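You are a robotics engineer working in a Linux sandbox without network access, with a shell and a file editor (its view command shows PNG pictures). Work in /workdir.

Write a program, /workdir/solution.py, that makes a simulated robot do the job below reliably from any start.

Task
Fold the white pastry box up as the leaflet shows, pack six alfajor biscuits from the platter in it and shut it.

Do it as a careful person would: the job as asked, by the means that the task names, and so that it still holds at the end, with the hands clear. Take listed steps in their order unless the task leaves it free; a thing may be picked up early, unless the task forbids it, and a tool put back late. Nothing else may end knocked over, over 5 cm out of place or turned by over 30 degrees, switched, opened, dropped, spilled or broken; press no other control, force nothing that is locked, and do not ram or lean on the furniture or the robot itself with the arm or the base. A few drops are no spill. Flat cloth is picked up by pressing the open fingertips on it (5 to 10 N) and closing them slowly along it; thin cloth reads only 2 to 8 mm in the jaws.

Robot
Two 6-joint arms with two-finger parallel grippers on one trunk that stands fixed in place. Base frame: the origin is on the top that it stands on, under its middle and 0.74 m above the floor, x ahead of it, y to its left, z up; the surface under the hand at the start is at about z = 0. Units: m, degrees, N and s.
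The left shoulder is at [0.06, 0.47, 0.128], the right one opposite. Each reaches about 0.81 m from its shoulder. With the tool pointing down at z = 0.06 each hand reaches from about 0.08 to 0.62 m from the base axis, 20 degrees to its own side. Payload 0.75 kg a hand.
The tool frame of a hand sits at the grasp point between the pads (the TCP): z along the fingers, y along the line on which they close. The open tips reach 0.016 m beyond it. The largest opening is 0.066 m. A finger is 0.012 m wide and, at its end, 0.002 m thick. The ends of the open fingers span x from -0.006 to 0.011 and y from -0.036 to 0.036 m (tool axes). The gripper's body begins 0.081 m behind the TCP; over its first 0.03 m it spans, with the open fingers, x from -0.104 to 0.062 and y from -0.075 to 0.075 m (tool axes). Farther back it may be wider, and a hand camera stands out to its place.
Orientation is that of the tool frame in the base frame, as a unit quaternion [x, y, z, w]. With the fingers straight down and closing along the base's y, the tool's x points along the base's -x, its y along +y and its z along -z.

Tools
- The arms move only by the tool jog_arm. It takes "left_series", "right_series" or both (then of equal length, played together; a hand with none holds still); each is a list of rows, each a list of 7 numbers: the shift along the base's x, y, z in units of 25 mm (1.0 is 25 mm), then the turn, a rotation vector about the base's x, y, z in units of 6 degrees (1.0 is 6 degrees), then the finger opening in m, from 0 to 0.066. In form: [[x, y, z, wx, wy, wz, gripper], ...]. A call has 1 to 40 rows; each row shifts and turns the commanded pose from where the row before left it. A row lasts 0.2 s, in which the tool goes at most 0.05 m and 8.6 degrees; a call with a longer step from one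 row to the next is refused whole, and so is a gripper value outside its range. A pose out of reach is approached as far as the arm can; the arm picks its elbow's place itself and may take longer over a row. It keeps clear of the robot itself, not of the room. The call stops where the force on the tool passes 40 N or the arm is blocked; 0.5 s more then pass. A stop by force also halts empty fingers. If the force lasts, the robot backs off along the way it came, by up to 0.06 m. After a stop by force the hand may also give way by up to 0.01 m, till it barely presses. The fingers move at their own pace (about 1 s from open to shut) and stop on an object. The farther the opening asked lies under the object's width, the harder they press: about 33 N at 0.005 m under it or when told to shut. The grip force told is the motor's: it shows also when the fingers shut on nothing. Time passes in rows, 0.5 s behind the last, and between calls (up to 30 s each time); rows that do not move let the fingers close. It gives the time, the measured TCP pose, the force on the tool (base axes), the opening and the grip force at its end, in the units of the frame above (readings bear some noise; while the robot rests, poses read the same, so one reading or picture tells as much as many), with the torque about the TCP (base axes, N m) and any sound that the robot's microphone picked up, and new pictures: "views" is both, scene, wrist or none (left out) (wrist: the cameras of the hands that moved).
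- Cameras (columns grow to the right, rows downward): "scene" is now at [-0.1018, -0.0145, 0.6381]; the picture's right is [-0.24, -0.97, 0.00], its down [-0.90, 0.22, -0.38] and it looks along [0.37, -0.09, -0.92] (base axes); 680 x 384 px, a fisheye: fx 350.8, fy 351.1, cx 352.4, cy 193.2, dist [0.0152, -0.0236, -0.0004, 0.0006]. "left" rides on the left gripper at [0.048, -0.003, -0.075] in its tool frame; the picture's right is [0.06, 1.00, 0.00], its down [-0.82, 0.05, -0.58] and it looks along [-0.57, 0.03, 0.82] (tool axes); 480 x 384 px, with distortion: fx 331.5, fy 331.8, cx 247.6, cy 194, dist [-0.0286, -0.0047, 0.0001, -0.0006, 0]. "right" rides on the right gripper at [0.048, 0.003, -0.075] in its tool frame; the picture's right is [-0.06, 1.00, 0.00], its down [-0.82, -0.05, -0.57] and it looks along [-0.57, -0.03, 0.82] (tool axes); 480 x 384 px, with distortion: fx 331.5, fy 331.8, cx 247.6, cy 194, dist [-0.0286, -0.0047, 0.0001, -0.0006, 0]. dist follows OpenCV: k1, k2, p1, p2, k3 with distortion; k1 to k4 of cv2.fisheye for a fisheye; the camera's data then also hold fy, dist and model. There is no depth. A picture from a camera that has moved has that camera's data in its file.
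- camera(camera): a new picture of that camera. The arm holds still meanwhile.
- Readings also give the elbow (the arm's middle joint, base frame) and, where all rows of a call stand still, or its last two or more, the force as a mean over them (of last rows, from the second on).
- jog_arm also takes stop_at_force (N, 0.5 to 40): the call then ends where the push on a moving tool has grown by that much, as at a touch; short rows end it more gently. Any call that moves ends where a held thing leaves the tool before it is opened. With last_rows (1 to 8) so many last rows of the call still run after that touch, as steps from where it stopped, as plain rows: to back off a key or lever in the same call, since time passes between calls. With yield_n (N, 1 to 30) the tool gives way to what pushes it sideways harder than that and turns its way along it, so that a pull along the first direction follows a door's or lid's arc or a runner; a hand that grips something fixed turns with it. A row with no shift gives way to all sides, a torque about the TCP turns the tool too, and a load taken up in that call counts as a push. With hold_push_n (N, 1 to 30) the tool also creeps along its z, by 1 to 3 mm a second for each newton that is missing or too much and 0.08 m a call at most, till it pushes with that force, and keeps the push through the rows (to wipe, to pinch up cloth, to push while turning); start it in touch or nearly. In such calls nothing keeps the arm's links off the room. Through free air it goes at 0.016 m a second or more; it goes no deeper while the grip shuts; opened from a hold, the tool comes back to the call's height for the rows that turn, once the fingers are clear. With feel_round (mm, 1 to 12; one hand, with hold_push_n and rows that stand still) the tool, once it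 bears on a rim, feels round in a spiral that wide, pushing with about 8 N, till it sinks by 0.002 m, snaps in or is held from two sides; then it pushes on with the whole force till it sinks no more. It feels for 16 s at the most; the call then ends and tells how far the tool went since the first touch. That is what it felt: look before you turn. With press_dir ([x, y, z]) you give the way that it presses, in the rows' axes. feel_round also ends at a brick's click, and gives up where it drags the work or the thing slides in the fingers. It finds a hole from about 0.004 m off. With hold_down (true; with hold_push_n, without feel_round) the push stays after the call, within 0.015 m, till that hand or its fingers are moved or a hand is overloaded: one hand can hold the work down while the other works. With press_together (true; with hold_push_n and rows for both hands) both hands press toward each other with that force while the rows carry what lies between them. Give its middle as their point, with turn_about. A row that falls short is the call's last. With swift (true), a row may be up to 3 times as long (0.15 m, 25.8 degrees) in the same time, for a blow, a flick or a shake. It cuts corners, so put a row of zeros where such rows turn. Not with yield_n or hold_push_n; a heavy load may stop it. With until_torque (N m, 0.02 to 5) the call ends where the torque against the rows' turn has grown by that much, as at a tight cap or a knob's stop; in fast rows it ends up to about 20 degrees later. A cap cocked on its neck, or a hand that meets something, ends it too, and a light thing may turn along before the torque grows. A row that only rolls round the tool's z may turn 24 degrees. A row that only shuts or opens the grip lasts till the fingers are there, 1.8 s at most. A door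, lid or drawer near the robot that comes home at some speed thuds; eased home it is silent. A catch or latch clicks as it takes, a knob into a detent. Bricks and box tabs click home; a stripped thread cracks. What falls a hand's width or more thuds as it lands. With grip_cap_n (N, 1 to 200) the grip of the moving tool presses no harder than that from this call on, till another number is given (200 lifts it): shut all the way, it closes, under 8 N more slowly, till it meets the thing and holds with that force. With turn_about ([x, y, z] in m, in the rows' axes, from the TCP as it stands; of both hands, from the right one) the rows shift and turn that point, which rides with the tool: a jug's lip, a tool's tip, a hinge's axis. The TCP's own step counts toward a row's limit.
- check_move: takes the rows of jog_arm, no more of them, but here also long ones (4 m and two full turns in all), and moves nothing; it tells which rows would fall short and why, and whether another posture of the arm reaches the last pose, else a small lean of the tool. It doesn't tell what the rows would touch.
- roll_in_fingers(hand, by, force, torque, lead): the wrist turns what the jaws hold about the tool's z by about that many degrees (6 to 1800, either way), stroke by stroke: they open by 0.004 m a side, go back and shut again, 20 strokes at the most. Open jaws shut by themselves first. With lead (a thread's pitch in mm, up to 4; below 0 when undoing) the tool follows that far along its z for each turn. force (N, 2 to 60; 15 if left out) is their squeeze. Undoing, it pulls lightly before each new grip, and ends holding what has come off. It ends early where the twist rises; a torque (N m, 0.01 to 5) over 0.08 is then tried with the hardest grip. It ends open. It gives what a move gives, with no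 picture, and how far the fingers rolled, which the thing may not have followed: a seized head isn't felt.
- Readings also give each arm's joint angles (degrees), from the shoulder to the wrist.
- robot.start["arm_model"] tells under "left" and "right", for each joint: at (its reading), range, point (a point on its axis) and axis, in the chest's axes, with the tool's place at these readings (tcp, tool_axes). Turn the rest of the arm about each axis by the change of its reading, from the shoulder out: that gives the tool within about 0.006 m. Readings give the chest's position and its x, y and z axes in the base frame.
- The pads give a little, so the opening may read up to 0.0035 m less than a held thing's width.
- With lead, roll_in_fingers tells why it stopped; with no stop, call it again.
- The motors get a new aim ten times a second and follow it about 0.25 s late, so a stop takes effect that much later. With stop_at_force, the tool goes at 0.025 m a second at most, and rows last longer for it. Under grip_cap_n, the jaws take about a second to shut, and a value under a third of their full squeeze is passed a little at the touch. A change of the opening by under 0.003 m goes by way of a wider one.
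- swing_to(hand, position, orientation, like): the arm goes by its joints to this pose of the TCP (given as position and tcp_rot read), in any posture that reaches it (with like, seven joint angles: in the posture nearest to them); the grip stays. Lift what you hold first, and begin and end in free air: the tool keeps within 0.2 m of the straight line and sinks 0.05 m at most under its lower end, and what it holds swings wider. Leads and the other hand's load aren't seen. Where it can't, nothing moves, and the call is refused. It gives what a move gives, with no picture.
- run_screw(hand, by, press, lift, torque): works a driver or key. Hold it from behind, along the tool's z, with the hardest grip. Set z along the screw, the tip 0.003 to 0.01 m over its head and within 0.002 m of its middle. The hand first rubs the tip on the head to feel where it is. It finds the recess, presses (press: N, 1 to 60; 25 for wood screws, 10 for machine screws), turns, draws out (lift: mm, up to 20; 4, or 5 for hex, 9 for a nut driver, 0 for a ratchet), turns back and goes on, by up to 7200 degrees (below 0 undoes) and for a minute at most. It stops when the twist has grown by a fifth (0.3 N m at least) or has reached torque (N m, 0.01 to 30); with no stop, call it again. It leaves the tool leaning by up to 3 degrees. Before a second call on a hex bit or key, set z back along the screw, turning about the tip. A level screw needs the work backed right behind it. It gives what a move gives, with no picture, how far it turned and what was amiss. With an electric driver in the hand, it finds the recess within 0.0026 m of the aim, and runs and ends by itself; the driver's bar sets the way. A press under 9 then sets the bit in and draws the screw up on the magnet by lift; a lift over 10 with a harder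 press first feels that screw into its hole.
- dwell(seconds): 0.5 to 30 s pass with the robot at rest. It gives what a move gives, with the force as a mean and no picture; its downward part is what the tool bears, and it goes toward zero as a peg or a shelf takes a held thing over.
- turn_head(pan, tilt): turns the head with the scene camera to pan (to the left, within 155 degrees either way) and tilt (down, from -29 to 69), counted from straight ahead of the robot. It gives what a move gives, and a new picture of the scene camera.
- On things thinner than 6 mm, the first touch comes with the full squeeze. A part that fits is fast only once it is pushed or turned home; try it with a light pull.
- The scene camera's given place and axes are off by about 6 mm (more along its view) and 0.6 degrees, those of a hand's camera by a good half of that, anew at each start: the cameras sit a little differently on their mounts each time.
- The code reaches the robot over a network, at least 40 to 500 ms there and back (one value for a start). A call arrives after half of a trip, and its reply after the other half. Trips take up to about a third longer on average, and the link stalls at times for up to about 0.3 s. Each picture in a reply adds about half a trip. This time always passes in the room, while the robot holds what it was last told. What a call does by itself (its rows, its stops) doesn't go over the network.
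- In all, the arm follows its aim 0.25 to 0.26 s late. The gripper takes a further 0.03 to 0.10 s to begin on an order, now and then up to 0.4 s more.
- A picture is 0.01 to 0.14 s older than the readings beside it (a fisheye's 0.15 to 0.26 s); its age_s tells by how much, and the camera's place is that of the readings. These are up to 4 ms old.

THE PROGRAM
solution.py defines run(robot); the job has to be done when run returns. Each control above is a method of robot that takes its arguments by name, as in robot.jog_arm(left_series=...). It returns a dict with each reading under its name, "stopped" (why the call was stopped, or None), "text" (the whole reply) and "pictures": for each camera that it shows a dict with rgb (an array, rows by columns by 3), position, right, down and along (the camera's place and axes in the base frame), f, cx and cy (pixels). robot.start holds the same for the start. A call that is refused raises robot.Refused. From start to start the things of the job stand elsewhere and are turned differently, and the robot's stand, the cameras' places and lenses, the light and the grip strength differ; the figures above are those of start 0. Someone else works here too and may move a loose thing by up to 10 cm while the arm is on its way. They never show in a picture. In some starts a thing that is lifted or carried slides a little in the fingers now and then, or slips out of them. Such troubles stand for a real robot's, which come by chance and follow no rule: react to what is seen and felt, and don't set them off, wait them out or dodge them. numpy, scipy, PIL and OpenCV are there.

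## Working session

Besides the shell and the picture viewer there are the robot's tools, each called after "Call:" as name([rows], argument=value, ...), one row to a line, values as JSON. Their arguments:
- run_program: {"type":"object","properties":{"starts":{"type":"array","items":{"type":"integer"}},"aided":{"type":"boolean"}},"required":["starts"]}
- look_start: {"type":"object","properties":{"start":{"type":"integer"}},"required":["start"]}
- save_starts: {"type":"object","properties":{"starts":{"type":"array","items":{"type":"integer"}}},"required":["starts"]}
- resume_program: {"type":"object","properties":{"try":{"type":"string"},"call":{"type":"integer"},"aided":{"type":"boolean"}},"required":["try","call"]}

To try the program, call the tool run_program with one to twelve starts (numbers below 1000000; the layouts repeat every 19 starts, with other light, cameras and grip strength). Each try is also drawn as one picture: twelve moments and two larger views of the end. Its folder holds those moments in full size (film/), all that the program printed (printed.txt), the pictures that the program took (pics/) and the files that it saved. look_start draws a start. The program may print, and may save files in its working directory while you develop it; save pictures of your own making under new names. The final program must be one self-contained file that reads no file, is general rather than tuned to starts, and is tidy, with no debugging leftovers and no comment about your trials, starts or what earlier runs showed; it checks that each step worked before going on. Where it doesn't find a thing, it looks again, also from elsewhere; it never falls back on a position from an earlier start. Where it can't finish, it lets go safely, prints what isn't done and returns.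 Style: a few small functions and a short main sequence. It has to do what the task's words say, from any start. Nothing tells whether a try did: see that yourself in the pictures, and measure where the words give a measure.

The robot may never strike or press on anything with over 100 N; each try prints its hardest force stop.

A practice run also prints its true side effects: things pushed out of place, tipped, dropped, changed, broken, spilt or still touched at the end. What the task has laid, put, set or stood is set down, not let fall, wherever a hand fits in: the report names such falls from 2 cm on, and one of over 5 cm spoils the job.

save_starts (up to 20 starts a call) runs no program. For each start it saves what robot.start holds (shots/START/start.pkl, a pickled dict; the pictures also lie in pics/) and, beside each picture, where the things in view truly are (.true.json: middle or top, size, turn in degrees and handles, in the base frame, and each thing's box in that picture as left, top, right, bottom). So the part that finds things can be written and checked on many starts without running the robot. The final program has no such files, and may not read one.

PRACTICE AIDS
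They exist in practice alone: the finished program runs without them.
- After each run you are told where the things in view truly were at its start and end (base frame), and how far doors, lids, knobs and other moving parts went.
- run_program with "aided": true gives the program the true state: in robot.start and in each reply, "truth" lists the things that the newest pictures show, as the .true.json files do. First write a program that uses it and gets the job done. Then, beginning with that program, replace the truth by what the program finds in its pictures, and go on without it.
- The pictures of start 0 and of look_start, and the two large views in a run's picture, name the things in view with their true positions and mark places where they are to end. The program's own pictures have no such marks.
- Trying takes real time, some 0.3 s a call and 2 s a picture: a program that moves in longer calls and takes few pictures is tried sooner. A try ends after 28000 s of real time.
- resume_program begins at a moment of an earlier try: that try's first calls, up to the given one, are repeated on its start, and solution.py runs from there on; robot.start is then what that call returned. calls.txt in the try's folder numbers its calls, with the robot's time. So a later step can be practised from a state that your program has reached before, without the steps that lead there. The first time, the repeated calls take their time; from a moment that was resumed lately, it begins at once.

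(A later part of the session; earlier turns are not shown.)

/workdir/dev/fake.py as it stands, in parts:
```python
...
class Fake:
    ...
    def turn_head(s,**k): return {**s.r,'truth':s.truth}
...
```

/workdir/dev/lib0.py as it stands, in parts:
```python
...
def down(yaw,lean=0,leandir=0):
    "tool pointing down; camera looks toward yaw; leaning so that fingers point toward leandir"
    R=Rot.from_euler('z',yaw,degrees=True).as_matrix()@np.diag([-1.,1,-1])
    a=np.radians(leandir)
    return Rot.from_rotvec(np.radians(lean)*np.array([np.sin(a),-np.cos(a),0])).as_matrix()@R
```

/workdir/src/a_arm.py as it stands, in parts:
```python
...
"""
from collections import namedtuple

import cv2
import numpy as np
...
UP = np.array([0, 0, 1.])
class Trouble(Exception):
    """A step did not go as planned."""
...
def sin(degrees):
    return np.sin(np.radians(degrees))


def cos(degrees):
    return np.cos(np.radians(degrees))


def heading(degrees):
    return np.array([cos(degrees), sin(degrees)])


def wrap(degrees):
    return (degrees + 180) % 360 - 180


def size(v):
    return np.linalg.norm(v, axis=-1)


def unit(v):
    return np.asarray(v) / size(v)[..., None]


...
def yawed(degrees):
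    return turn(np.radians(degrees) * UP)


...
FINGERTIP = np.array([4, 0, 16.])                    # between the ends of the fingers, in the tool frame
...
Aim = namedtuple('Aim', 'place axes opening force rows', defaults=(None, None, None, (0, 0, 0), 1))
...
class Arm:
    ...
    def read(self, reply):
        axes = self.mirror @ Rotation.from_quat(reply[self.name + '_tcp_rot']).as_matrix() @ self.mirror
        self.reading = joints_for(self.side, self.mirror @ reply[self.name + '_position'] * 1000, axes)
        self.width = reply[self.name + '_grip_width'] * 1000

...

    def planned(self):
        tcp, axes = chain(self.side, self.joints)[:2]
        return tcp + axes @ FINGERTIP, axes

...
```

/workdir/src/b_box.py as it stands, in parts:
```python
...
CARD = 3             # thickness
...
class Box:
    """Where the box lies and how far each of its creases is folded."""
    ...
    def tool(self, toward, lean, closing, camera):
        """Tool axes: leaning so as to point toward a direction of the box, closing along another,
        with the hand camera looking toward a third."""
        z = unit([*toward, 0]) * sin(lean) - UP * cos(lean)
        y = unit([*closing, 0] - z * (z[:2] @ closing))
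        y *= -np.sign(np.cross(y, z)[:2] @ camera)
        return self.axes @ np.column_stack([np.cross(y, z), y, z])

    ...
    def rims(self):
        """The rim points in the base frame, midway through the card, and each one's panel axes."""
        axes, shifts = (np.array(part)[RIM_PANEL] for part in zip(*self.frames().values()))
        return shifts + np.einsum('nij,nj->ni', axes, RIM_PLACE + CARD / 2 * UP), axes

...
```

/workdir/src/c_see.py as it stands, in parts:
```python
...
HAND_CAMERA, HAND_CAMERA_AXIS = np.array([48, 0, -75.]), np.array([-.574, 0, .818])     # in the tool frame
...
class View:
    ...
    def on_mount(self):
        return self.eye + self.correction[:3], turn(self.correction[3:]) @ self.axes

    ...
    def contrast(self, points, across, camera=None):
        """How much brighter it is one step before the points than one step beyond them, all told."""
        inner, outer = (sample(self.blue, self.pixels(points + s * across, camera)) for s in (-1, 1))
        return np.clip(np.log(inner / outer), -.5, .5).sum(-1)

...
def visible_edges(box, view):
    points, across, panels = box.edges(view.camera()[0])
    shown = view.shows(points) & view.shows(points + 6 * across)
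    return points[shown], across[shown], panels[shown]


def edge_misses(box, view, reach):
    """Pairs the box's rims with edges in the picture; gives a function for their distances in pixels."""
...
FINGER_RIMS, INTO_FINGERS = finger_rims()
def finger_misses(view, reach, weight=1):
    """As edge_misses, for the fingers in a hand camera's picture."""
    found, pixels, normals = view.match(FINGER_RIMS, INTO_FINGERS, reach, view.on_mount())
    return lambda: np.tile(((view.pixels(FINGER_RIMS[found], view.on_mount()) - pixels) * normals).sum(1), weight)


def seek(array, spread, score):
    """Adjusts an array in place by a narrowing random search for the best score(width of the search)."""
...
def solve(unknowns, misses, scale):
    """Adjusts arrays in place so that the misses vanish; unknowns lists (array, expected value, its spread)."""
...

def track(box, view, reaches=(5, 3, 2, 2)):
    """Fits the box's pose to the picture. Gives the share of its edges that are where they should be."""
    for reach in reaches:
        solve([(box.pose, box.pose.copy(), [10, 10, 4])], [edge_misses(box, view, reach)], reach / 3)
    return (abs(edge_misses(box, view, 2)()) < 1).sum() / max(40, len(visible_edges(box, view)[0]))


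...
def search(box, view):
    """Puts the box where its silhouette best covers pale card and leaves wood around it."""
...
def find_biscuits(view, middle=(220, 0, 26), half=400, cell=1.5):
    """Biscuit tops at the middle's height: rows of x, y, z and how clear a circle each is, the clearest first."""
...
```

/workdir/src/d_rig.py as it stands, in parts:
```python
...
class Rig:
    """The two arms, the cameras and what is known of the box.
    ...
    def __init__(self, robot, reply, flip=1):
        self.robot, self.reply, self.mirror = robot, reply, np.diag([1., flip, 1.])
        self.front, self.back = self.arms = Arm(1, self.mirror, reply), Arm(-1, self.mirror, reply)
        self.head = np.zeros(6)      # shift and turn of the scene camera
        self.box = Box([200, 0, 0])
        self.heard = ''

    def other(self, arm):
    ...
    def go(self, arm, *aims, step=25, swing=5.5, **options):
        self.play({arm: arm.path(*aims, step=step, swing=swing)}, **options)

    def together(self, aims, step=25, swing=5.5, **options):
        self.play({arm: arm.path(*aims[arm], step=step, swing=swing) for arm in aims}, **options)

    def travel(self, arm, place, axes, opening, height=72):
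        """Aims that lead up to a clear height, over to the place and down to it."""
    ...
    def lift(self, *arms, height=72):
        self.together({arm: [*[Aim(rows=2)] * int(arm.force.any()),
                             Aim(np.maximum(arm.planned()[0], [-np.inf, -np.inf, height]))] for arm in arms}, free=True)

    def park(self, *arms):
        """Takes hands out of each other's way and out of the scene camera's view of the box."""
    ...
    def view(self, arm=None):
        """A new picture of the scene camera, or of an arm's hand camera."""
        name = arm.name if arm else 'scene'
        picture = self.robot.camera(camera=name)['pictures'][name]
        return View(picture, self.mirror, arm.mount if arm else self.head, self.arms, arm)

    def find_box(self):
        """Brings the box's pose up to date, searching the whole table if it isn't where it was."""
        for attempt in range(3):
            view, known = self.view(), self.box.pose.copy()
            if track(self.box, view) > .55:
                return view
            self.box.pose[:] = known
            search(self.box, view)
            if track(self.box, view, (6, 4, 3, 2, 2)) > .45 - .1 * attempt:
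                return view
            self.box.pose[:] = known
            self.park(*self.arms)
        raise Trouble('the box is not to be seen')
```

View /workdir/view/a.png

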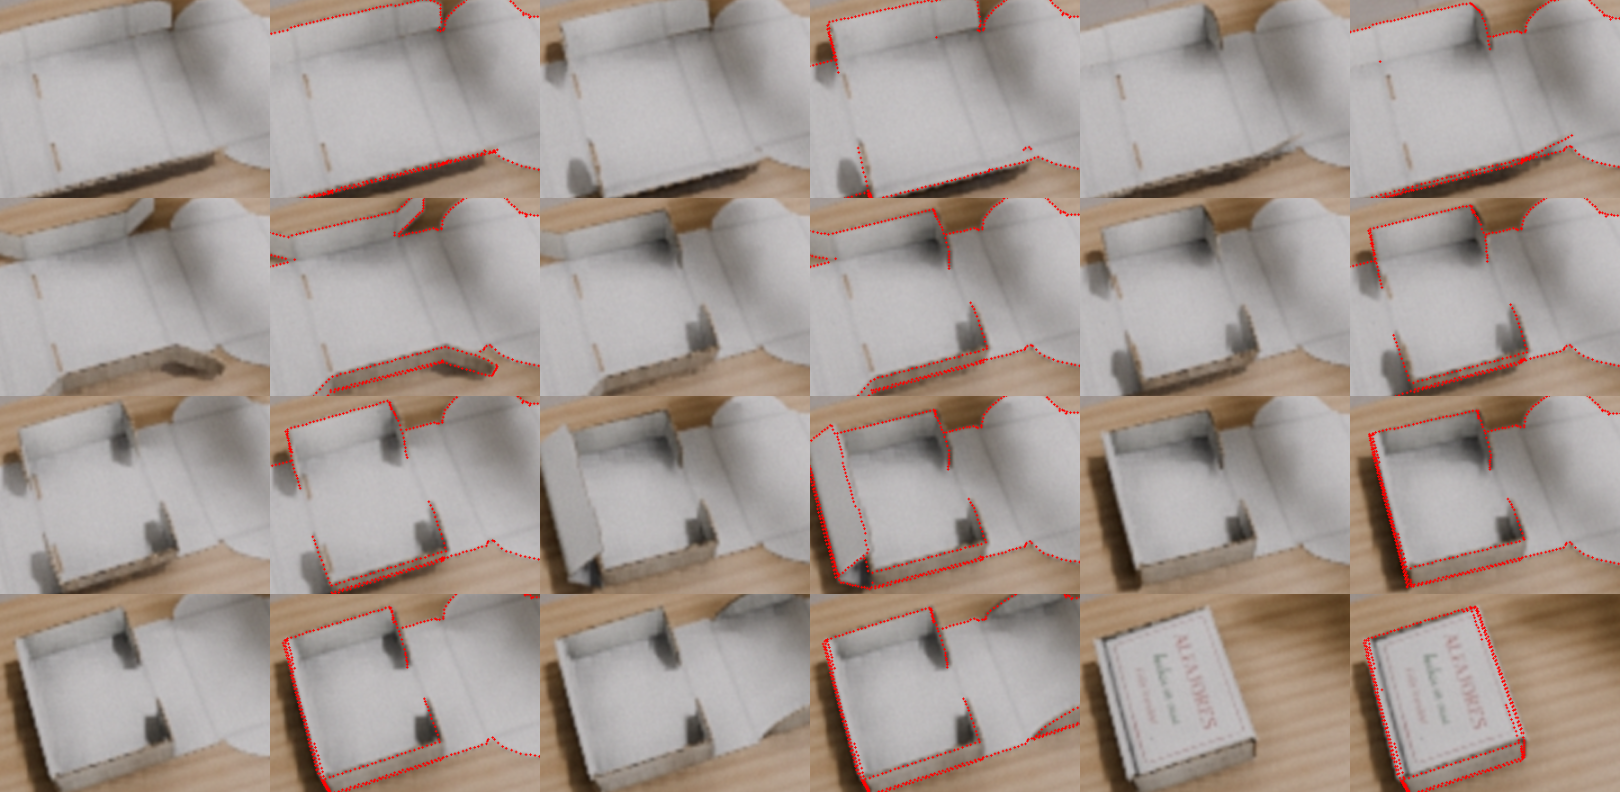

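```bash
cd /workdir; python3 - <<'EOF'
p='src/d_rig.py'; s=open(p).read()
s=s[:s.index('    def find_box(')]+'''    def find_box(self):
        """Brings the box's pose up to date, searching the whole table if it isn't where it was."""
        for attempt in range(3):
            self.scene, known = self.view(), self.box.pose.copy()
            if track(self.box, self.scene) > .5:
                return
            self.box.pose[:] = known
            search(self.box, self.scene)
            if track(self.box, self.scene, (6, 4, 3, 2, 2)) > .45 - .1 * attempt:
                return
            self.box.pose[:] = known
            self.park(*self.arms)
        raise Trouble('the box is not to be seen')

    def look_at(self, arm, point, distance, axes):
        """A picture of a point from the hand camera, with the fingers open."""
        self.over(arm, point + axes @ (FINGERTIP - HAND_CAMERA - distance * HAND_CAMERA_AXIS), axes, 66, height=62)
        return self.view(arm)


'''
s=s.replace("        self.heard = ''\n","        self.scene = None            # the latest view of the scene camera\n        self.heard = ''\n")
open(p,'w').write(s)
EOF
cat > src/e_prep.py <<'EOF'
# ---------------------------------------------------------------- getting ready

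FIRST_PLACE = np.array([195, -140, 180.])      # x, y, yaw of the box while its far side is folded
FAR_LIMIT = 392                                # the box is kept nearer than this, on the table and off the leaflet

# Views of the flat blank: spot for the front hand and for the back hand, distance, and the arguments of Box.tool.
SURVEY = [((40, -60), (40, 80), 290, (0, 1), 10, (0, 1), (1, 0)),
          ((0, -40), (0, 60), 330, (0, 1), 5, (1, 0), (0, 1)),
          ((-40, -60), (-40, 100), 290, (0, 1), 10, (0, 1), (-1, 0)),
          ((-90, -120), (-80, 200), 180, (0, 1), 10, (0, 1), (-1, 0)),
          ((-90, -100), (-90, 10), 210, (0, 1), 38, (0, 1), (-1, 0)),
          ((-95, 90), (-95, -90), 240, (0, 1), 30, (1, 0), (0, 1)),
          ((-95, -90), (-95, 100), 190, (-1, 0), 20, (1, 0), (0, 1)),
          ((80, -90), (80, 100), 190, (1, 0), 20, (1, 0), (0, 1)),
          ((80, -120), (80, 125), 180, (0, 1), 10, (0, 1), (1, 0))]
ZERO_SPREAD = np.radians([.7, .6, .7, 2, 2, 3])
MOUNT_SPREAD = np.array([3.3, 2, 3.3, *np.radians([.35] * 3)])
HEAD_SPREAD = np.array([5, 5, 8, *np.radians([.5] * 3)])


def begin(robot):
    """Clears the view, finds the platter's side and the flat blank."""
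    rig = Rig(robot, robot.start)
    rig.park(*rig.arms)
    robot.turn_head(pan=0, tilt=64)
    rig.find_box()
    x, y, yaw = rig.box.pose
    if np.median(find_biscuits(rig.scene)[:5, 1]) < y:
        rig = Rig(robot, rig.reply, flip=-1)
        rig.box.pose[:] = x, -y, 180 - yaw
        rig.park(*rig.arms)
        rig.find_box()
    return rig


def survey(rig, arm, count):
    """Pictures of the blank from one hand, and their mean, in which only the fingers stay sharp."""
    nominal, way, views = Box(FIRST_PLACE), np.array([1, arm.side]), []
    for *spots, distance, toward, lean, closing, camera in SURVEY[:count]:
        axes = nominal.tool(toward * way, lean, closing, camera * way)
        views.append(rig.look_at(arm, nominal.at(*spots[arm is rig.back], 0), distance, axes))
    rig.park(arm)
    fingers = copy(views[0])
    fingers.blue = np.mean([view.blue for view in views], 0)
    return views, fingers


def align_roughly(box, arm, views, fingers):
    """First guesses for a hand camera's place on its mount and for the arm's zero errors."""
    arm.mount[:], arm.zero[:] = 0, 0
    seek(arm.mount[:3], MOUNT_SPREAD[:3],
         lambda width: fingers.contrast(FINGER_RIMS, INTO_FINGERS * (.6 + 1.5 * width), fingers.on_mount()))
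    for reach in (10, 6, 4, 3):
        solve([(arm.mount, 0, MOUNT_SPREAD)], [finger_misses(fingers, reach)], reach / 3)
    edges = [(view, *visible_edges(box, view)[:2]) for view in views[:3]]
    seek(arm.zero, ZERO_SPREAD,
         lambda width: sum(view.contrast(points[::2], across[::2] * (2 + 8 * width)) for view, points, across in edges))


def calibrate(rig, count):
    """Fits the cameras' places and the joints' zero errors to so many pictures a hand of the flat blank."""
    box = rig.box
    for _ in range(3):
        views, hands, unknowns = [rig.scene], [], [(box.pose, box.pose.copy(), [10, 10, 4]), (rig.head, 0, HEAD_SPREAD)]
        for arm in rig.arms:
            own, fingers = survey(rig, arm, count)
            align_roughly(box, arm, own, fingers)
            views, hands = views + own, hands + [fingers]
            unknowns += [(arm.zero, 0, ZERO_SPREAD), (arm.mount, 0, MOUNT_SPREAD)]
            for reach in (14, 10, 7, 5, 3, 3, 2):
                solve(unknowns, [edge_misses(box, view, reach) for view in views]
                      + [finger_misses(view, 3, weight=3 * count) for view in hands], reach / 3)
            arm.rezero()
        share = [edge_share(box, view, 3) for view in views[1:]]
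        pose = box.pose.copy()
        rig.find_box()
        if min(np.mean(share[:count]), np.mean(share[count:])) > .6 and size(box.pose - pose) < 2:
            return
    raise Trouble('the hand cameras do not agree on where the blank lies')


def platter_edge(view):
    """How near to the box's side of the table the platter comes."""
    biscuits = find_biscuits(view)[:6]
    biscuits = biscuits[biscuits[:, 3] > .6 * biscuits[0, 3], :2]
    centre, (width, length), angle = cv2.minAreaRect(np.float32(biscuits))
    return cv2.boxPoints((centre, (width + 76, length + 76), angle))[:, 1].min()


def clear_of(edge, box, pose):
    """The nearest pose with this yaw in which the box keeps off the platter and the far limit."""
    reach = ((box.rims()[0] - box.at(0, 0, 0)) @ box.axes @ yawed(pose[2]).T).max(0)
    return np.minimum(pose, [FAR_LIMIT - reach[0], edge - 16 - reach[1], np.inf])


def drag(rig, poses, spots):
    """Presses the box with both hands at these spots of it and slides it through the poses."""
    def place(arm, pose):
        return Box(pose).at(*spots[arm], CARD)
    box, way = rig.box, [rig.box.pose.copy(), *poses]
    axes = {arm: Box(FIRST_PLACE).tool((0, arm.side), 22, (0, 1), (1, 0)) for arm in rig.arms}
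    rig.together({arm: rig.travel(arm, place(arm, box.pose) + 10 * UP, axes[arm], 0) for arm in rig.arms},
                 step=35, swing=8, free=True)
    rig.together({arm: [Aim(place(arm, box.pose), rows=2), Aim(force=-12 * UP)] for arm in rig.arms})
    rig.together({arm: [Aim(place(arm, pose), force=-12 * UP + 6 * unit(place(arm, pose) - place(arm, last) + 1e-6),
                            rows=max(size(place(a, pose) - place(a, last)) for a in rig.arms) // 12 + 1)
                        for last, pose in zip(way, way[1:])] for arm in rig.arms}, step=12)
    box.pose[:] = way[-1]


def grip_spots(rig, swing):
    """Where to press the box to turn it by so much: far apart, each on its hand's side."""
    box = rig.box
    if any(box.angle.values()):
        return {rig.front: (0, -6), rig.back: (0, 200)}
    return {arm: [0, 20] + 115 * heading(90 * arm.side - 15 - box.pose[2] - swing / 2) for arm in rig.arms}


def bring_box(rig, goal):
    """Slides the box to the goal, stroke by stroke, unless it is there."""
    box = rig.box
    for stroke in range(9):
        edge = platter_edge(rig.scene)
        box.pose[2] = goal[2] + wrap(box.pose[2] - goal[2])
        miss = clear_of(edge, box, goal) - box.pose
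        if size(miss[:2]) < 10 + stroke and abs(miss[2]) < 4 + stroke / 2:
            return
        swing = np.clip(1.15 * miss[2], -45, 45)
        poses = [clear_of(edge, box, [*goal[:2], box.pose[2] + t * swing]) for t in np.linspace(0, 1, 6)]
        rig.attempt(drag, poses, grip_spots(rig, swing))
    raise Trouble('the box does not slide to the working place')


EOF
cat > src/f_fold.py <<'EOF'
# ---------------------------------------------------------------- folding the tray

SIDES = {'far': -1, 'near': 1}


def hold(rig, arm, spot, axes, opening=0, force=20):
    """Presses the box on the table at a spot of it."""
    rig.over(arm, rig.box.at(*spot, CARD + 7), axes, opening, height=68)
    rig.go(arm, Aim(rig.box.at(*spot, CARD), rows=2), Aim(force=-force * UP))


def peel(rig, name, length, push, lift=4, top=26, along=5, lean=12, opening=66, camera=(0, -1)):
    """Pushes on the edge of a flat panel with one fingertip and raises it till it stays a little off the table."""
    def at(radius, height):
        return hinge + radius * out + (height - CARD / 2) * up + opening / 2 * across
    arm, holder, held = rig.back, rig.front, rig.front.force
    hinge, out, up = rig.box.hinge(name, along)
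    inward = -(out @ rig.box.axes)[:2]
    axes = rig.box.tool(inward, lean, inward, camera)
    across = axes[:, 1] * np.sign(-axes[:, 1] @ out)
    rig.over(arm, at(length + 7, 7), axes, opening)
    rig.go(arm, Aim(at(length + 5, 0), force=-3 * up, rows=2), Aim(at(length, 0), force=-3 * up, rows=2))
    rig.together({arm: [Aim(force=-push * out - 8 * up, rows=4)], holder: [Aim(force=held + push / 2 * out, rows=4)]})
    rig.go(arm, *[Aim(at(length * cos(a), length * sin(a)),
                      force=(lift * cos(a) - push * sin(a)) * up - (push * cos(a) + lift * sin(a)) * out)
                  for a in np.linspace(0, top, 5)[1:]])
    rig.together({arm: [Aim(rows=4), Aim(at(length + 10, length * sin(top)))], holder: [Aim(force=held, rows=4)]})


def behind(hinge, angle, radius, axes, force=0, gap=0, rows=1):
    """The aim that has the shut fingertips behind a panel when it stands at this angle."""
    point, out, up = hinge
    normal = up * cos(angle) - out * sin(angle)
    back = CARD / 2 + gap + abs(normal @ axes[:, :2]) @ [5.75, 2]
    return Aim(point + radius * (out * cos(angle) + up * sin(angle)) - back * normal, axes, 0, force * normal, rows)


def bend(rig, name, length, axes, top, along=0, slow=1):
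    """Gets under a raised panel and folds it to the top angle, of which it keeps about half."""
    arm, hinge = rig.back, rig.box.hinge(name, along)
    point, out, up = hinge
    rig.over(arm, point + (length + 10) * out + 5 * up, axes, 0)
    rig.go(arm, Aim(point + (length + 6) * out - up, force=-2 * up, rows=2),
           Aim(point + (length - 4) * out - up, force=-2 * up - 3 * out, rows=2))
    rig.go(arm, *[behind(hinge, a, length - min(9, 2 + a / 3), axes, 6) for a in range(15, 91, 15)])
    rig.go(arm, *[behind(hinge, a, length - 9, axes, np.interp(a, [130, 150, 175], [6, 12, 16]), rows=slow if a > 130 else 1)
                  for a in np.arange(top, 90, -6)[::-1]])
    rig.go(arm, *[behind(hinge, a, length - 12, axes, gap=3) for a in np.linspace(top, .45 * top, 8)[1:]])
    rig.box.angle[name] = .547 * min(top, 172) - 4.4


def fold_side(rig, effort, side):
    box, sign, name = rig.box, SIDES[side], side + ' side'
    hold(rig, rig.front, (-44 * sign, -15), box.tool((0, 1), 25, (1, 0), (0, 1)), opening=30)
    if box.angle[name] < 10:
        peel(rig, name, 50.4, 18 + 2 * effort)
    bend(rig, name, 50.4, box.tool((-sign, 0), 20, (1, 0), (0, -1)), 158, along=35, slow=4)
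    box.angle.update({side + ' front ear': -35, side + ' back ear': -35})


def fold_ear(rig, effort, side, end):
    def axes(angle):
        lean = [-sign * np.interp(angle, [-40, 20, 45, 110], [0, 17, 17, 0]),
                np.interp(angle, [-40, 45], [20, 25]) if end == 'front'
                else -np.interp(angle, [-40, 45, 90, 140], [3, 15, 15, 3])]
        return box.tool(lean, size(lean), (0, 1), (-1 if end == 'front' else sign, 0))

    def at(angle, posture, **options):
        hinge = box.hinge(name, sign * np.interp(angle, [-40, 20, 90], [3, -12, -9]))
        return behind(hinge, angle, np.interp(angle, [-40, 30], [40, 49]), axes(posture), **options)
    box, sign, name, top = rig.box, SIDES[side], f'{side} {end} ear', 168
    arm, holder = rig.arms if end == 'front' else rig.arms[::-1]
    y, lean = (22, 17) if end == 'front' else (-40, 33)
    hold(rig, holder, (-50 * sign, y), box.tool((.4 * sign, holder.side), lean, (0, 1), (-sign, 0)), force=16)
    rig.over(arm, *at(-80, -80)[:3])
    rig.go(arm, *[at(a, a, force=2) for a in np.linspace(-60, 60, 9)])
    rig.go(arm, *[at(a, a, force=2) for a in np.linspace(60, top, 9)[1:]])
    rig.go(arm, *[at(a, 180, gap=3) for a in np.linspace(top, 80, 6)[1:]])
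    box.angle[name] = .547 * top - 4.4


def square_sides(rig, effort):
    """Pushes both sides upright again; folding the ears has spread them."""
    box = rig.box
    work = {rig.back: (box.hinge('far side'), box.tool((1, 0), 15, (0, 1), (-1, 0))),
            rig.front: (box.hinge('near side'), box.tool((-1, 1.5), 20, (0, 1), (-1, 0)))}
    for arm, (hinge, axes) in work.items():
        rig.over(arm, *behind(hinge, 62, 42, axes, gap=11)[:3])
    rig.together({arm: [behind(hinge, a, 38, axes, 2) for a in (70, 78, 86, 93, 93)] for arm, (hinge, axes) in work.items()})
    rig.together({arm: [behind(hinge, a, 38, axes, gap=2) for a in (88, 80, 70)] for arm, (hinge, axes) in work.items()})
    box.angle.update({'far side': 87, 'near side': 87})


def front_finger(box, along, tip, lean, opening, force=(0, 0), rows=1):
    """The aim that has the lower fingertip at a point (outward, up) from the front wall's hinge."""
    hinge, *plane = box.hinge('front wall', along)
    return Aim(hinge + (tip + opening / 2 * heading(180 - lean)) @ plane, box.tool((0, 1), lean, (0, 1), (1, 0)),
               opening, np.asarray(force) @ plane, rows)


def curl_front(rig, push):
    """Pushes on the end of the front strip till it curls up at its creases, and raises it."""
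    def finger(tip, lean=12, opening=66, **options):
        return front_finger(rig.box, -15, np.array(tip), lean, opening, **options)

    def curled(wall, bend, push, lift, rows=1):
        end = wall + 2 * bend
        return finger(50 * heading(wall) + 6.9 * heading(wall + bend) + 46.1 * heading(end),
                      force=lift * heading(end + 90) - push * heading(end), rows=rows)
    arm = rig.front
    rig.over(arm, *finger((110, 5.5))[:3])
    rig.go(arm, *[finger((r, -1.5), force=(0, -3), rows=2) for r in (108, 103)], curled(0, 0, push, -8, rows=4))
    rig.go(arm, *[curled(min(8, a), a, push * min(1, 20 / a), 4) for a in (4, 8, 13, 18, 23, 28, 34)])
    rig.go(arm, finger((100, 53.5), rows=3), finger((114, 28.5), 20), finger((110, 4.5), 25, rows=3))
    rig.go(arm, finger((90, 5.5), 25, rows=3),
           *[finger(r * heading(a), 25, opening, force=3 * heading(a + 90)) for a, r, opening in
             ((8, 82, 66), (14, 78, 66), (22, 76, 66), (32, 76, 60), (44, 76, 52), (56, 76, 44), (68, 76, 36), (80, 76, 36))])
    rig.go(arm, *[finger(r * heading(a), 25, 36) for a, r in ((65, 78), (50, 84), (42, 100), (42, 125))])
    rig.box.angle.update({'front wall': 30, 'wall top': 15, 'inner wall': 15})


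def roll_front(rig):
    """One finger keeps the front wall up while the other rolls the inner wall over the ears and down."""
    def at(wall, over, opening, lean, force, radius, rows=1):
        normal, closing = heading(wall + over + 90), heading(180 - lean)
        tip = (50 * heading(wall) + 6.9 * heading(wall + over / 2) + radius * heading(wall + over)
               - normal * (CARD / 2 + 2 * max(0, -normal @ closing)))
        opening = (CARD / 2 - tip[0]) / cos(lean) if opening is None else opening
        push = force * normal if over <= 90 else (-2, force * normal[1] - 2)
        return front_finger(rig.box, 15, tip - opening * closing, lean, opening, push, rows)
    arm, (_, out, up) = rig.front, rig.box.hinge('front wall')
    rig.go(arm, at(45, 0, 0, 25, 0, 70, rows=4), at(18, 0, 0, 25, 0, 58), free=True)
    rig.go(arm, *[at(a, 0, 0, 25, 3, r) for a, r in ((22, 35), (30, 22), (42, 22), (54, 22), (66, 24), (78, 28), (90, 30))])
    rig.go(arm, at(90, 0, 52, 25, 3, 30, rows=5))
    rig.go(arm, *[at(90, over, 56, 25, 7, 36) for over in range(10, 91, 10)])
    for over, lean, force in ((105, 22, 10), (120, 18, 14), (135, 14, 17), (150, 10, 20), (165, 6, 24), (180, 3, 0)):
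        rig.go(arm, at(90, over, None, lean, force, 39, rows=2))
    rig.go(arm, Aim(opening=3, force=-2 * out - 2 * up, rows=3))
    rig.go(arm, Aim(opening=30, rows=4))
    rig.box.angle.update({'front wall': 90, 'wall top': 80, 'inner wall': 99})


def press_front(rig, effort):
    """Presses the front wall down till its tabs click into the floor."""
    box, arm = rig.box, rig.front
    rig.over(arm, box.at(0, -61, 66), box.tool((0, 1), 12, (1, 0), (0, 1)), 0)
    rig.go(arm, Aim(box.at(0, -61, 54), rows=3), Aim(force=-12 * UP, rows=3))
    rig.go(arm, Aim(force=-(24 + 3 * effort) * UP, rows=3))


def fold_front(rig, effort):
    hold(rig, rig.back, (-42, 8), rig.box.tool((.4, -1), 25, (0, 1), (-1, 0)))
    curl_front(rig, 14 + 2 * effort)
    roll_front(rig)
    press_front(rig, effort)


EOF
cat > src/g_lid.py <<'EOF'
# ---------------------------------------------------------------- the lid

def fold_wing(rig, effort, side):
    box, sign, name = rig.box, SIDES[side], side + ' wing'
    hold(rig, rig.front, (-20 * sign, 165), box.tool((0, 1), 35, (1, 0), (0, 1)), opening=24, force=22)
    if box.angle[name] < 10:
        peel(rig, name, 41.7, 18 + 2 * effort, lift=5, top=28, along=10.5)
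    bend(rig, name, 41.7, box.tool((-sign, 0), 20, (1, 0), (0, -1)), 176, along=25.5)


def upright(box, lean, way=-1):
    """Tool axes that lean and close in the box's lengthwise plane, pointing to its front (-1) or its back (1)."""
    return box.tool((0, way), lean, (0, 1), (-1, 0))


def fold_flap(rig, effort):
    box = rig.box
    hold(rig, rig.front, (0, 155), upright(box, 31, 1), force=26)
    if box.angle['flap'] < 10:
        peel(rig, 'flap', 42, 20 + 3 * effort, lift=3, top=36, along=0, lean=14, opening=30, camera=(-1, 0))
    bend(rig, 'flap', 42, upright(box, 30), 98)


def lid_point(wall, lid, length=122.5):
    """The point (y, z) so far along the lid, for these angles of the back wall and the lid."""
    return [66.8, CARD / 2] + 50 * heading(wall) + length * heading(wall + lid)


def lift_lid(rig):
    """Lifts the lid by its flap, so that it stays far enough off the table for a finger."""
    def grip(wall, lid, flap, opening=0, out=0, rows=1):
        tip = lid_point(wall, lid) + (20 + out) * heading(wall + lid + flap)
        return Aim(box.at(0, *tip), upright(box, 90 - wall - lid - flap), opening, rows=rows)
    box, arm, flap = rig.box, rig.back, rig.box.angle['flap']
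    rig.over(arm, *grip(0, 0, flap, 26, out=30)[:3])
    rig.go(arm, grip(0, 0, flap, 26))
    rig.go(arm, grip(0, 0, flap, rows=4))
    for quarter in np.linspace(0, 1, 13)[1:].reshape(4, 3):
        rig.go(arm, *[grip(46 * t, 18 * t, flap - 8 * t) for t in quarter], step=15)
    rig.go(arm, *[grip(21 + 25 * t, 6 + 12 * t, flap - 8 * t) for t in (.8, .6, .4, .2, 0)])
    rig.go(arm, grip(21, 6, flap, 26, rows=3), grip(21, 6, flap, 26, out=32))
    box.angle.update({'back wall': 21, 'lid': 6})


def raise_back(rig, effort):
    """Pushes the back wall upright from under the lid; let go, it comes about half way back."""
    def at(wall, lid, lean, force=0, gap=0):
        face = max(107 - lean, wall + lid)
        normal = heading(face + 90)
        tip = lid_point(wall, lid) - 59 * heading(face) - (3.5 + gap) * normal
        return Aim(box.at(0, *tip), upright(box, lean), 0, box.axes @ [0, *force * normal])
    box, arm = rig.box, rig.back
    hold(rig, rig.front, (0, -6), upright(box, 25, 1), force=22)
    if box.angle['back wall'] < 15:
        lift_lid(rig)
    wall, lid = box.angle['back wall'], box.angle['lid']
    rig.over(arm, box.at(0, 235, 135), upright(box, 30), 0, height=135)
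    rig.go(arm, Aim(box.at(0, 262, 75), upright(box, 53)), at(wall, lid, 53, gap=18), at(wall, lid, 53, gap=4))
    for stage in ((33, 6, 56, 2), (45, 9, 58, 2), (58, 10, 55, 3), (72, 11, 52, 4), (84, 12, 50, 5), (90, 12, 50, 6)):
        rig.go(arm, at(*stage), step=10)
    rig.go(arm, *[at(*stage, gap=2) for stage in ((75, 10, 50), (60, 7, 54), (45, 3, 58), (36, 0, 58))], step=15)
    rig.go(arm, Aim(box.at(0, 225, 90), upright(box, 50)), Aim(box.at(0, 255, 110), upright(box, 25)))
    box.angle.update({'back wall': 41, 'lid': 3})


def push_lid(box, wall, lid, length, lean, force=0, gap=0, rows=1):
    """The aim that has the upper of the open fingers against the outside of the lid."""
    normal = heading(max(107 - lean, wall + lid) + 90)
    back = CARD / 2 + gap + 2 * (wall + lid + lean < 180)
    tip = lid_point(wall, lid, length) - back * normal + 33 * heading(-lean)
    return Aim(box.at(0, *tip), upright(box, lean), 66, box.axes @ [0, *force * normal], rows)


def straddle_lid(box, lid, force=2):
    """The aim that has one finger on the upright back wall and the other on the lid."""
    low, along = np.array([68.5, 42]), heading(90 + lid)
    start = lid_point(90, lid, 0) + CARD / 2 * heading(lid) - low
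    span = start + along * (np.sqrt((start @ along)**2 + 66**2 - start @ start) - start @ along)
    return Aim(box.at(0, *low + span / 2), upright(box, np.degrees(np.arctan2(span[1], -span[0]))), 66,
               box.axes @ [0, *force * heading(180 + lid)], 2)


def press_flap(box, lid, flap, radius, force=0, gap=0):
    """The aim that has the fingertips on the outside of the flap while the back wall is upright."""
    normal = heading(180 + lid + flap)
    tip = lid_point(90, lid) + radius * heading(90 + lid + flap) - (CARD + gap) * normal
    return Aim(box.at(0, *tip), box.tool((0, 1), 55, (1, 0), (0, 1)), 44, box.axes @ [0, *force * normal], 2)


def shut_lid(rig, effort):
    """The back hand swings the lid over while the front hand first holds the box and then tucks the flap in."""
    box, front, back = rig.box, rig.front, rig.back
    wall, lid, flap = (box.angle[name] for name in ('back wall', 'lid', 'flap'))
    rig.over(front, box.at(0, -60, 65), box.tool((0, 1), 45, (1, 0), (0, 1)), 44, height=80)
    rig.go(front, Aim(box.at(0, -60, 57), rows=2), Aim(force=-22 * UP))
    rig.over(back, box.at(0, 255, 110), upright(box, 25), 66, height=110)
    rig.go(back, Aim(box.at(0, 225, 80), upright(box, 50)), push_lid(box, wall, lid, 66, 59, gap=10, rows=4),
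           push_lid(box, wall, lid, 62, 59))
    for stage in ((58, 8, 62, 59, 2), (72, 12, 62, 59, 3), (84, 16, 62, 56, 4), (90, 24, 61, 52, 4),
                  (90, 38, 61, 47, 3), (90, 48, 60, 42, 3)):
        rig.go(back, push_lid(box, *stage), step=10)
    rig.go(back, straddle_lid(box, 55))
    ready = press_flap(box, 55, flap, 32, gap=10)
    rig.go(front, Aim(rows=2), Aim(box.at(0, -95, 70)), Aim(box.at(0, -100, 125), ready.axes), ready)
    for lid, *stage in ((55, flap, 32, 0), (55, 68, 31, 2), (55, 85, 29, 4), (58, 100, 27, 5), (64, 102, 26, 5),
                        (70, 102, 25, 5), (74, 100, 24, 5)):
        rig.together({front: [press_flap(box, lid, *stage)], back: [straddle_lid(box, lid)]})
    rig.go(front, Aim(front.planned()[0] + box.axes @ [0, -25, 12], rows=3))
    for lid in (80, 85, 91):
        rig.go(back, straddle_lid(box, lid, 5))
    rig.go(back, Aim(rows=3))
    box.angle.update({'back wall': 89, 'lid': 93, 'flap': 86})


EOF
cat > src/h_pack.py <<'EOF'
# ---------------------------------------------------------------- packing

# Where each biscuit goes in the box, the way the fingers close there and how far the hand leans off the side wall.
BEDS = ((-54, 27, 0, 10), (54, 27, 0, -10), (-54, -23, 0, 10), (54, -23, 0, -10), (0, 27, 30, 0), (0, -23, 30, 0))


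def pick(rig, biscuit):
    """Takes a biscuit up gently; tells whether it is held."""
    arm, axes = rig.front, Box(FIRST_PLACE).tool((1, 0), 0, (1, 0), (0, 1))
    rig.over(arm, np.array([*biscuit[:2], 46]), axes, 66, height=66)
    seen = find_biscuits(rig.view(arm), biscuit[:3], half=45, cell=.75)
    if not len(seen) or size(seen[0, :2] - biscuit[:2]) > 25:
        return False
    rig.go(arm, Aim([*seen[0, :2], 36], opening=58, rows=2), Aim([*seen[0, :2], 14], rows=3), free=True)
    rig.go(arm, Aim(opening=0), Aim(rows=3), grip_cap_n=3.5)
    return 36 < arm.width < 45


def lay(rig, bed):
    """Sets the held biscuit down in its bed."""
    (x, y, yaw, lean), arm = bed, rig.front
    place, axes = rig.box.at(x, y, 9.5 + .3 * abs(lean)), rig.box.tool((-1, 0), lean, heading(yaw), (0, 1))
    rig.over(arm, place + 22 * UP, axes, 0, height=66)
    rig.go(arm, Aim(place, rows=4), free=True)
    rig.go(arm, Aim(opening=46), Aim(), Aim(place - 22 * axes[:, 2], rows=2), Aim(place - 56 * axes[:, 2]))


def pack(rig):
    biscuits = find_biscuits(rig.scene)[:6]
    for biscuit, bed in zip(biscuits[np.argsort(biscuits[:, 1])], BEDS):
        if pick(rig, biscuit):
            lay(rig, bed)
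    rig.go(rig.front, Aim(opening=44), grip_cap_n=200)


EOF
python3 - <<'EOF'
p='/workdir/src/d_rig.py'; s=open(p).read()
s=s.replace('''    def look_at(self''','''    def attempt(self, action, *arguments):
        """Does an action as far as it goes, takes both hands away and looks at the box."""
        try:
            action(self, *arguments)
        except Trouble as trouble:
            print(f'{action.__name__}: {trouble}')
        self.lift(*self.arms)
        self.park(*self.arms)
        self.find_box()

    def look_at(self''')
open(p,'w').write(s)
p='/workdir/src/a_arm.py'; s=open(p).read()
s=s.replace("from collections import namedtuple\n","from collections import namedtuple\nfrom copy import copy\n")
s=s.replace('''    def planned(self):''','''    def rezero(self):
        """Plan on from where the arm is, after its zero errors have been estimated anew."""
        self.joints = self.reading + self.zero

    def planned(self):''')
open(p,'w').write(s)
p='/workdir/src/c_see.py'; s=open(p).read()
s=s.replace('''def track(box''','''def edge_share(box, view, reach=2):
    """The share of the box's edges that the picture shows where they should be."""
    return (abs(edge_misses(box, view, reach)()) < reach / 2).sum() / max(40, len(visible_edges(box, view)[0]))


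def track(box''')
s=s.replace('''    return (abs(edge_misses(box, view, 2)()) < 1).sum() / max(40, len(visible_edges(box, view)[0]))''','    return edge_share(box, view)')
s=s.replace("Gives the share of its edges that are where they should be.","Gives the share of its edges that then agree.")
open(p,'w').write(s)
EOF
```

```text
(no output)
```

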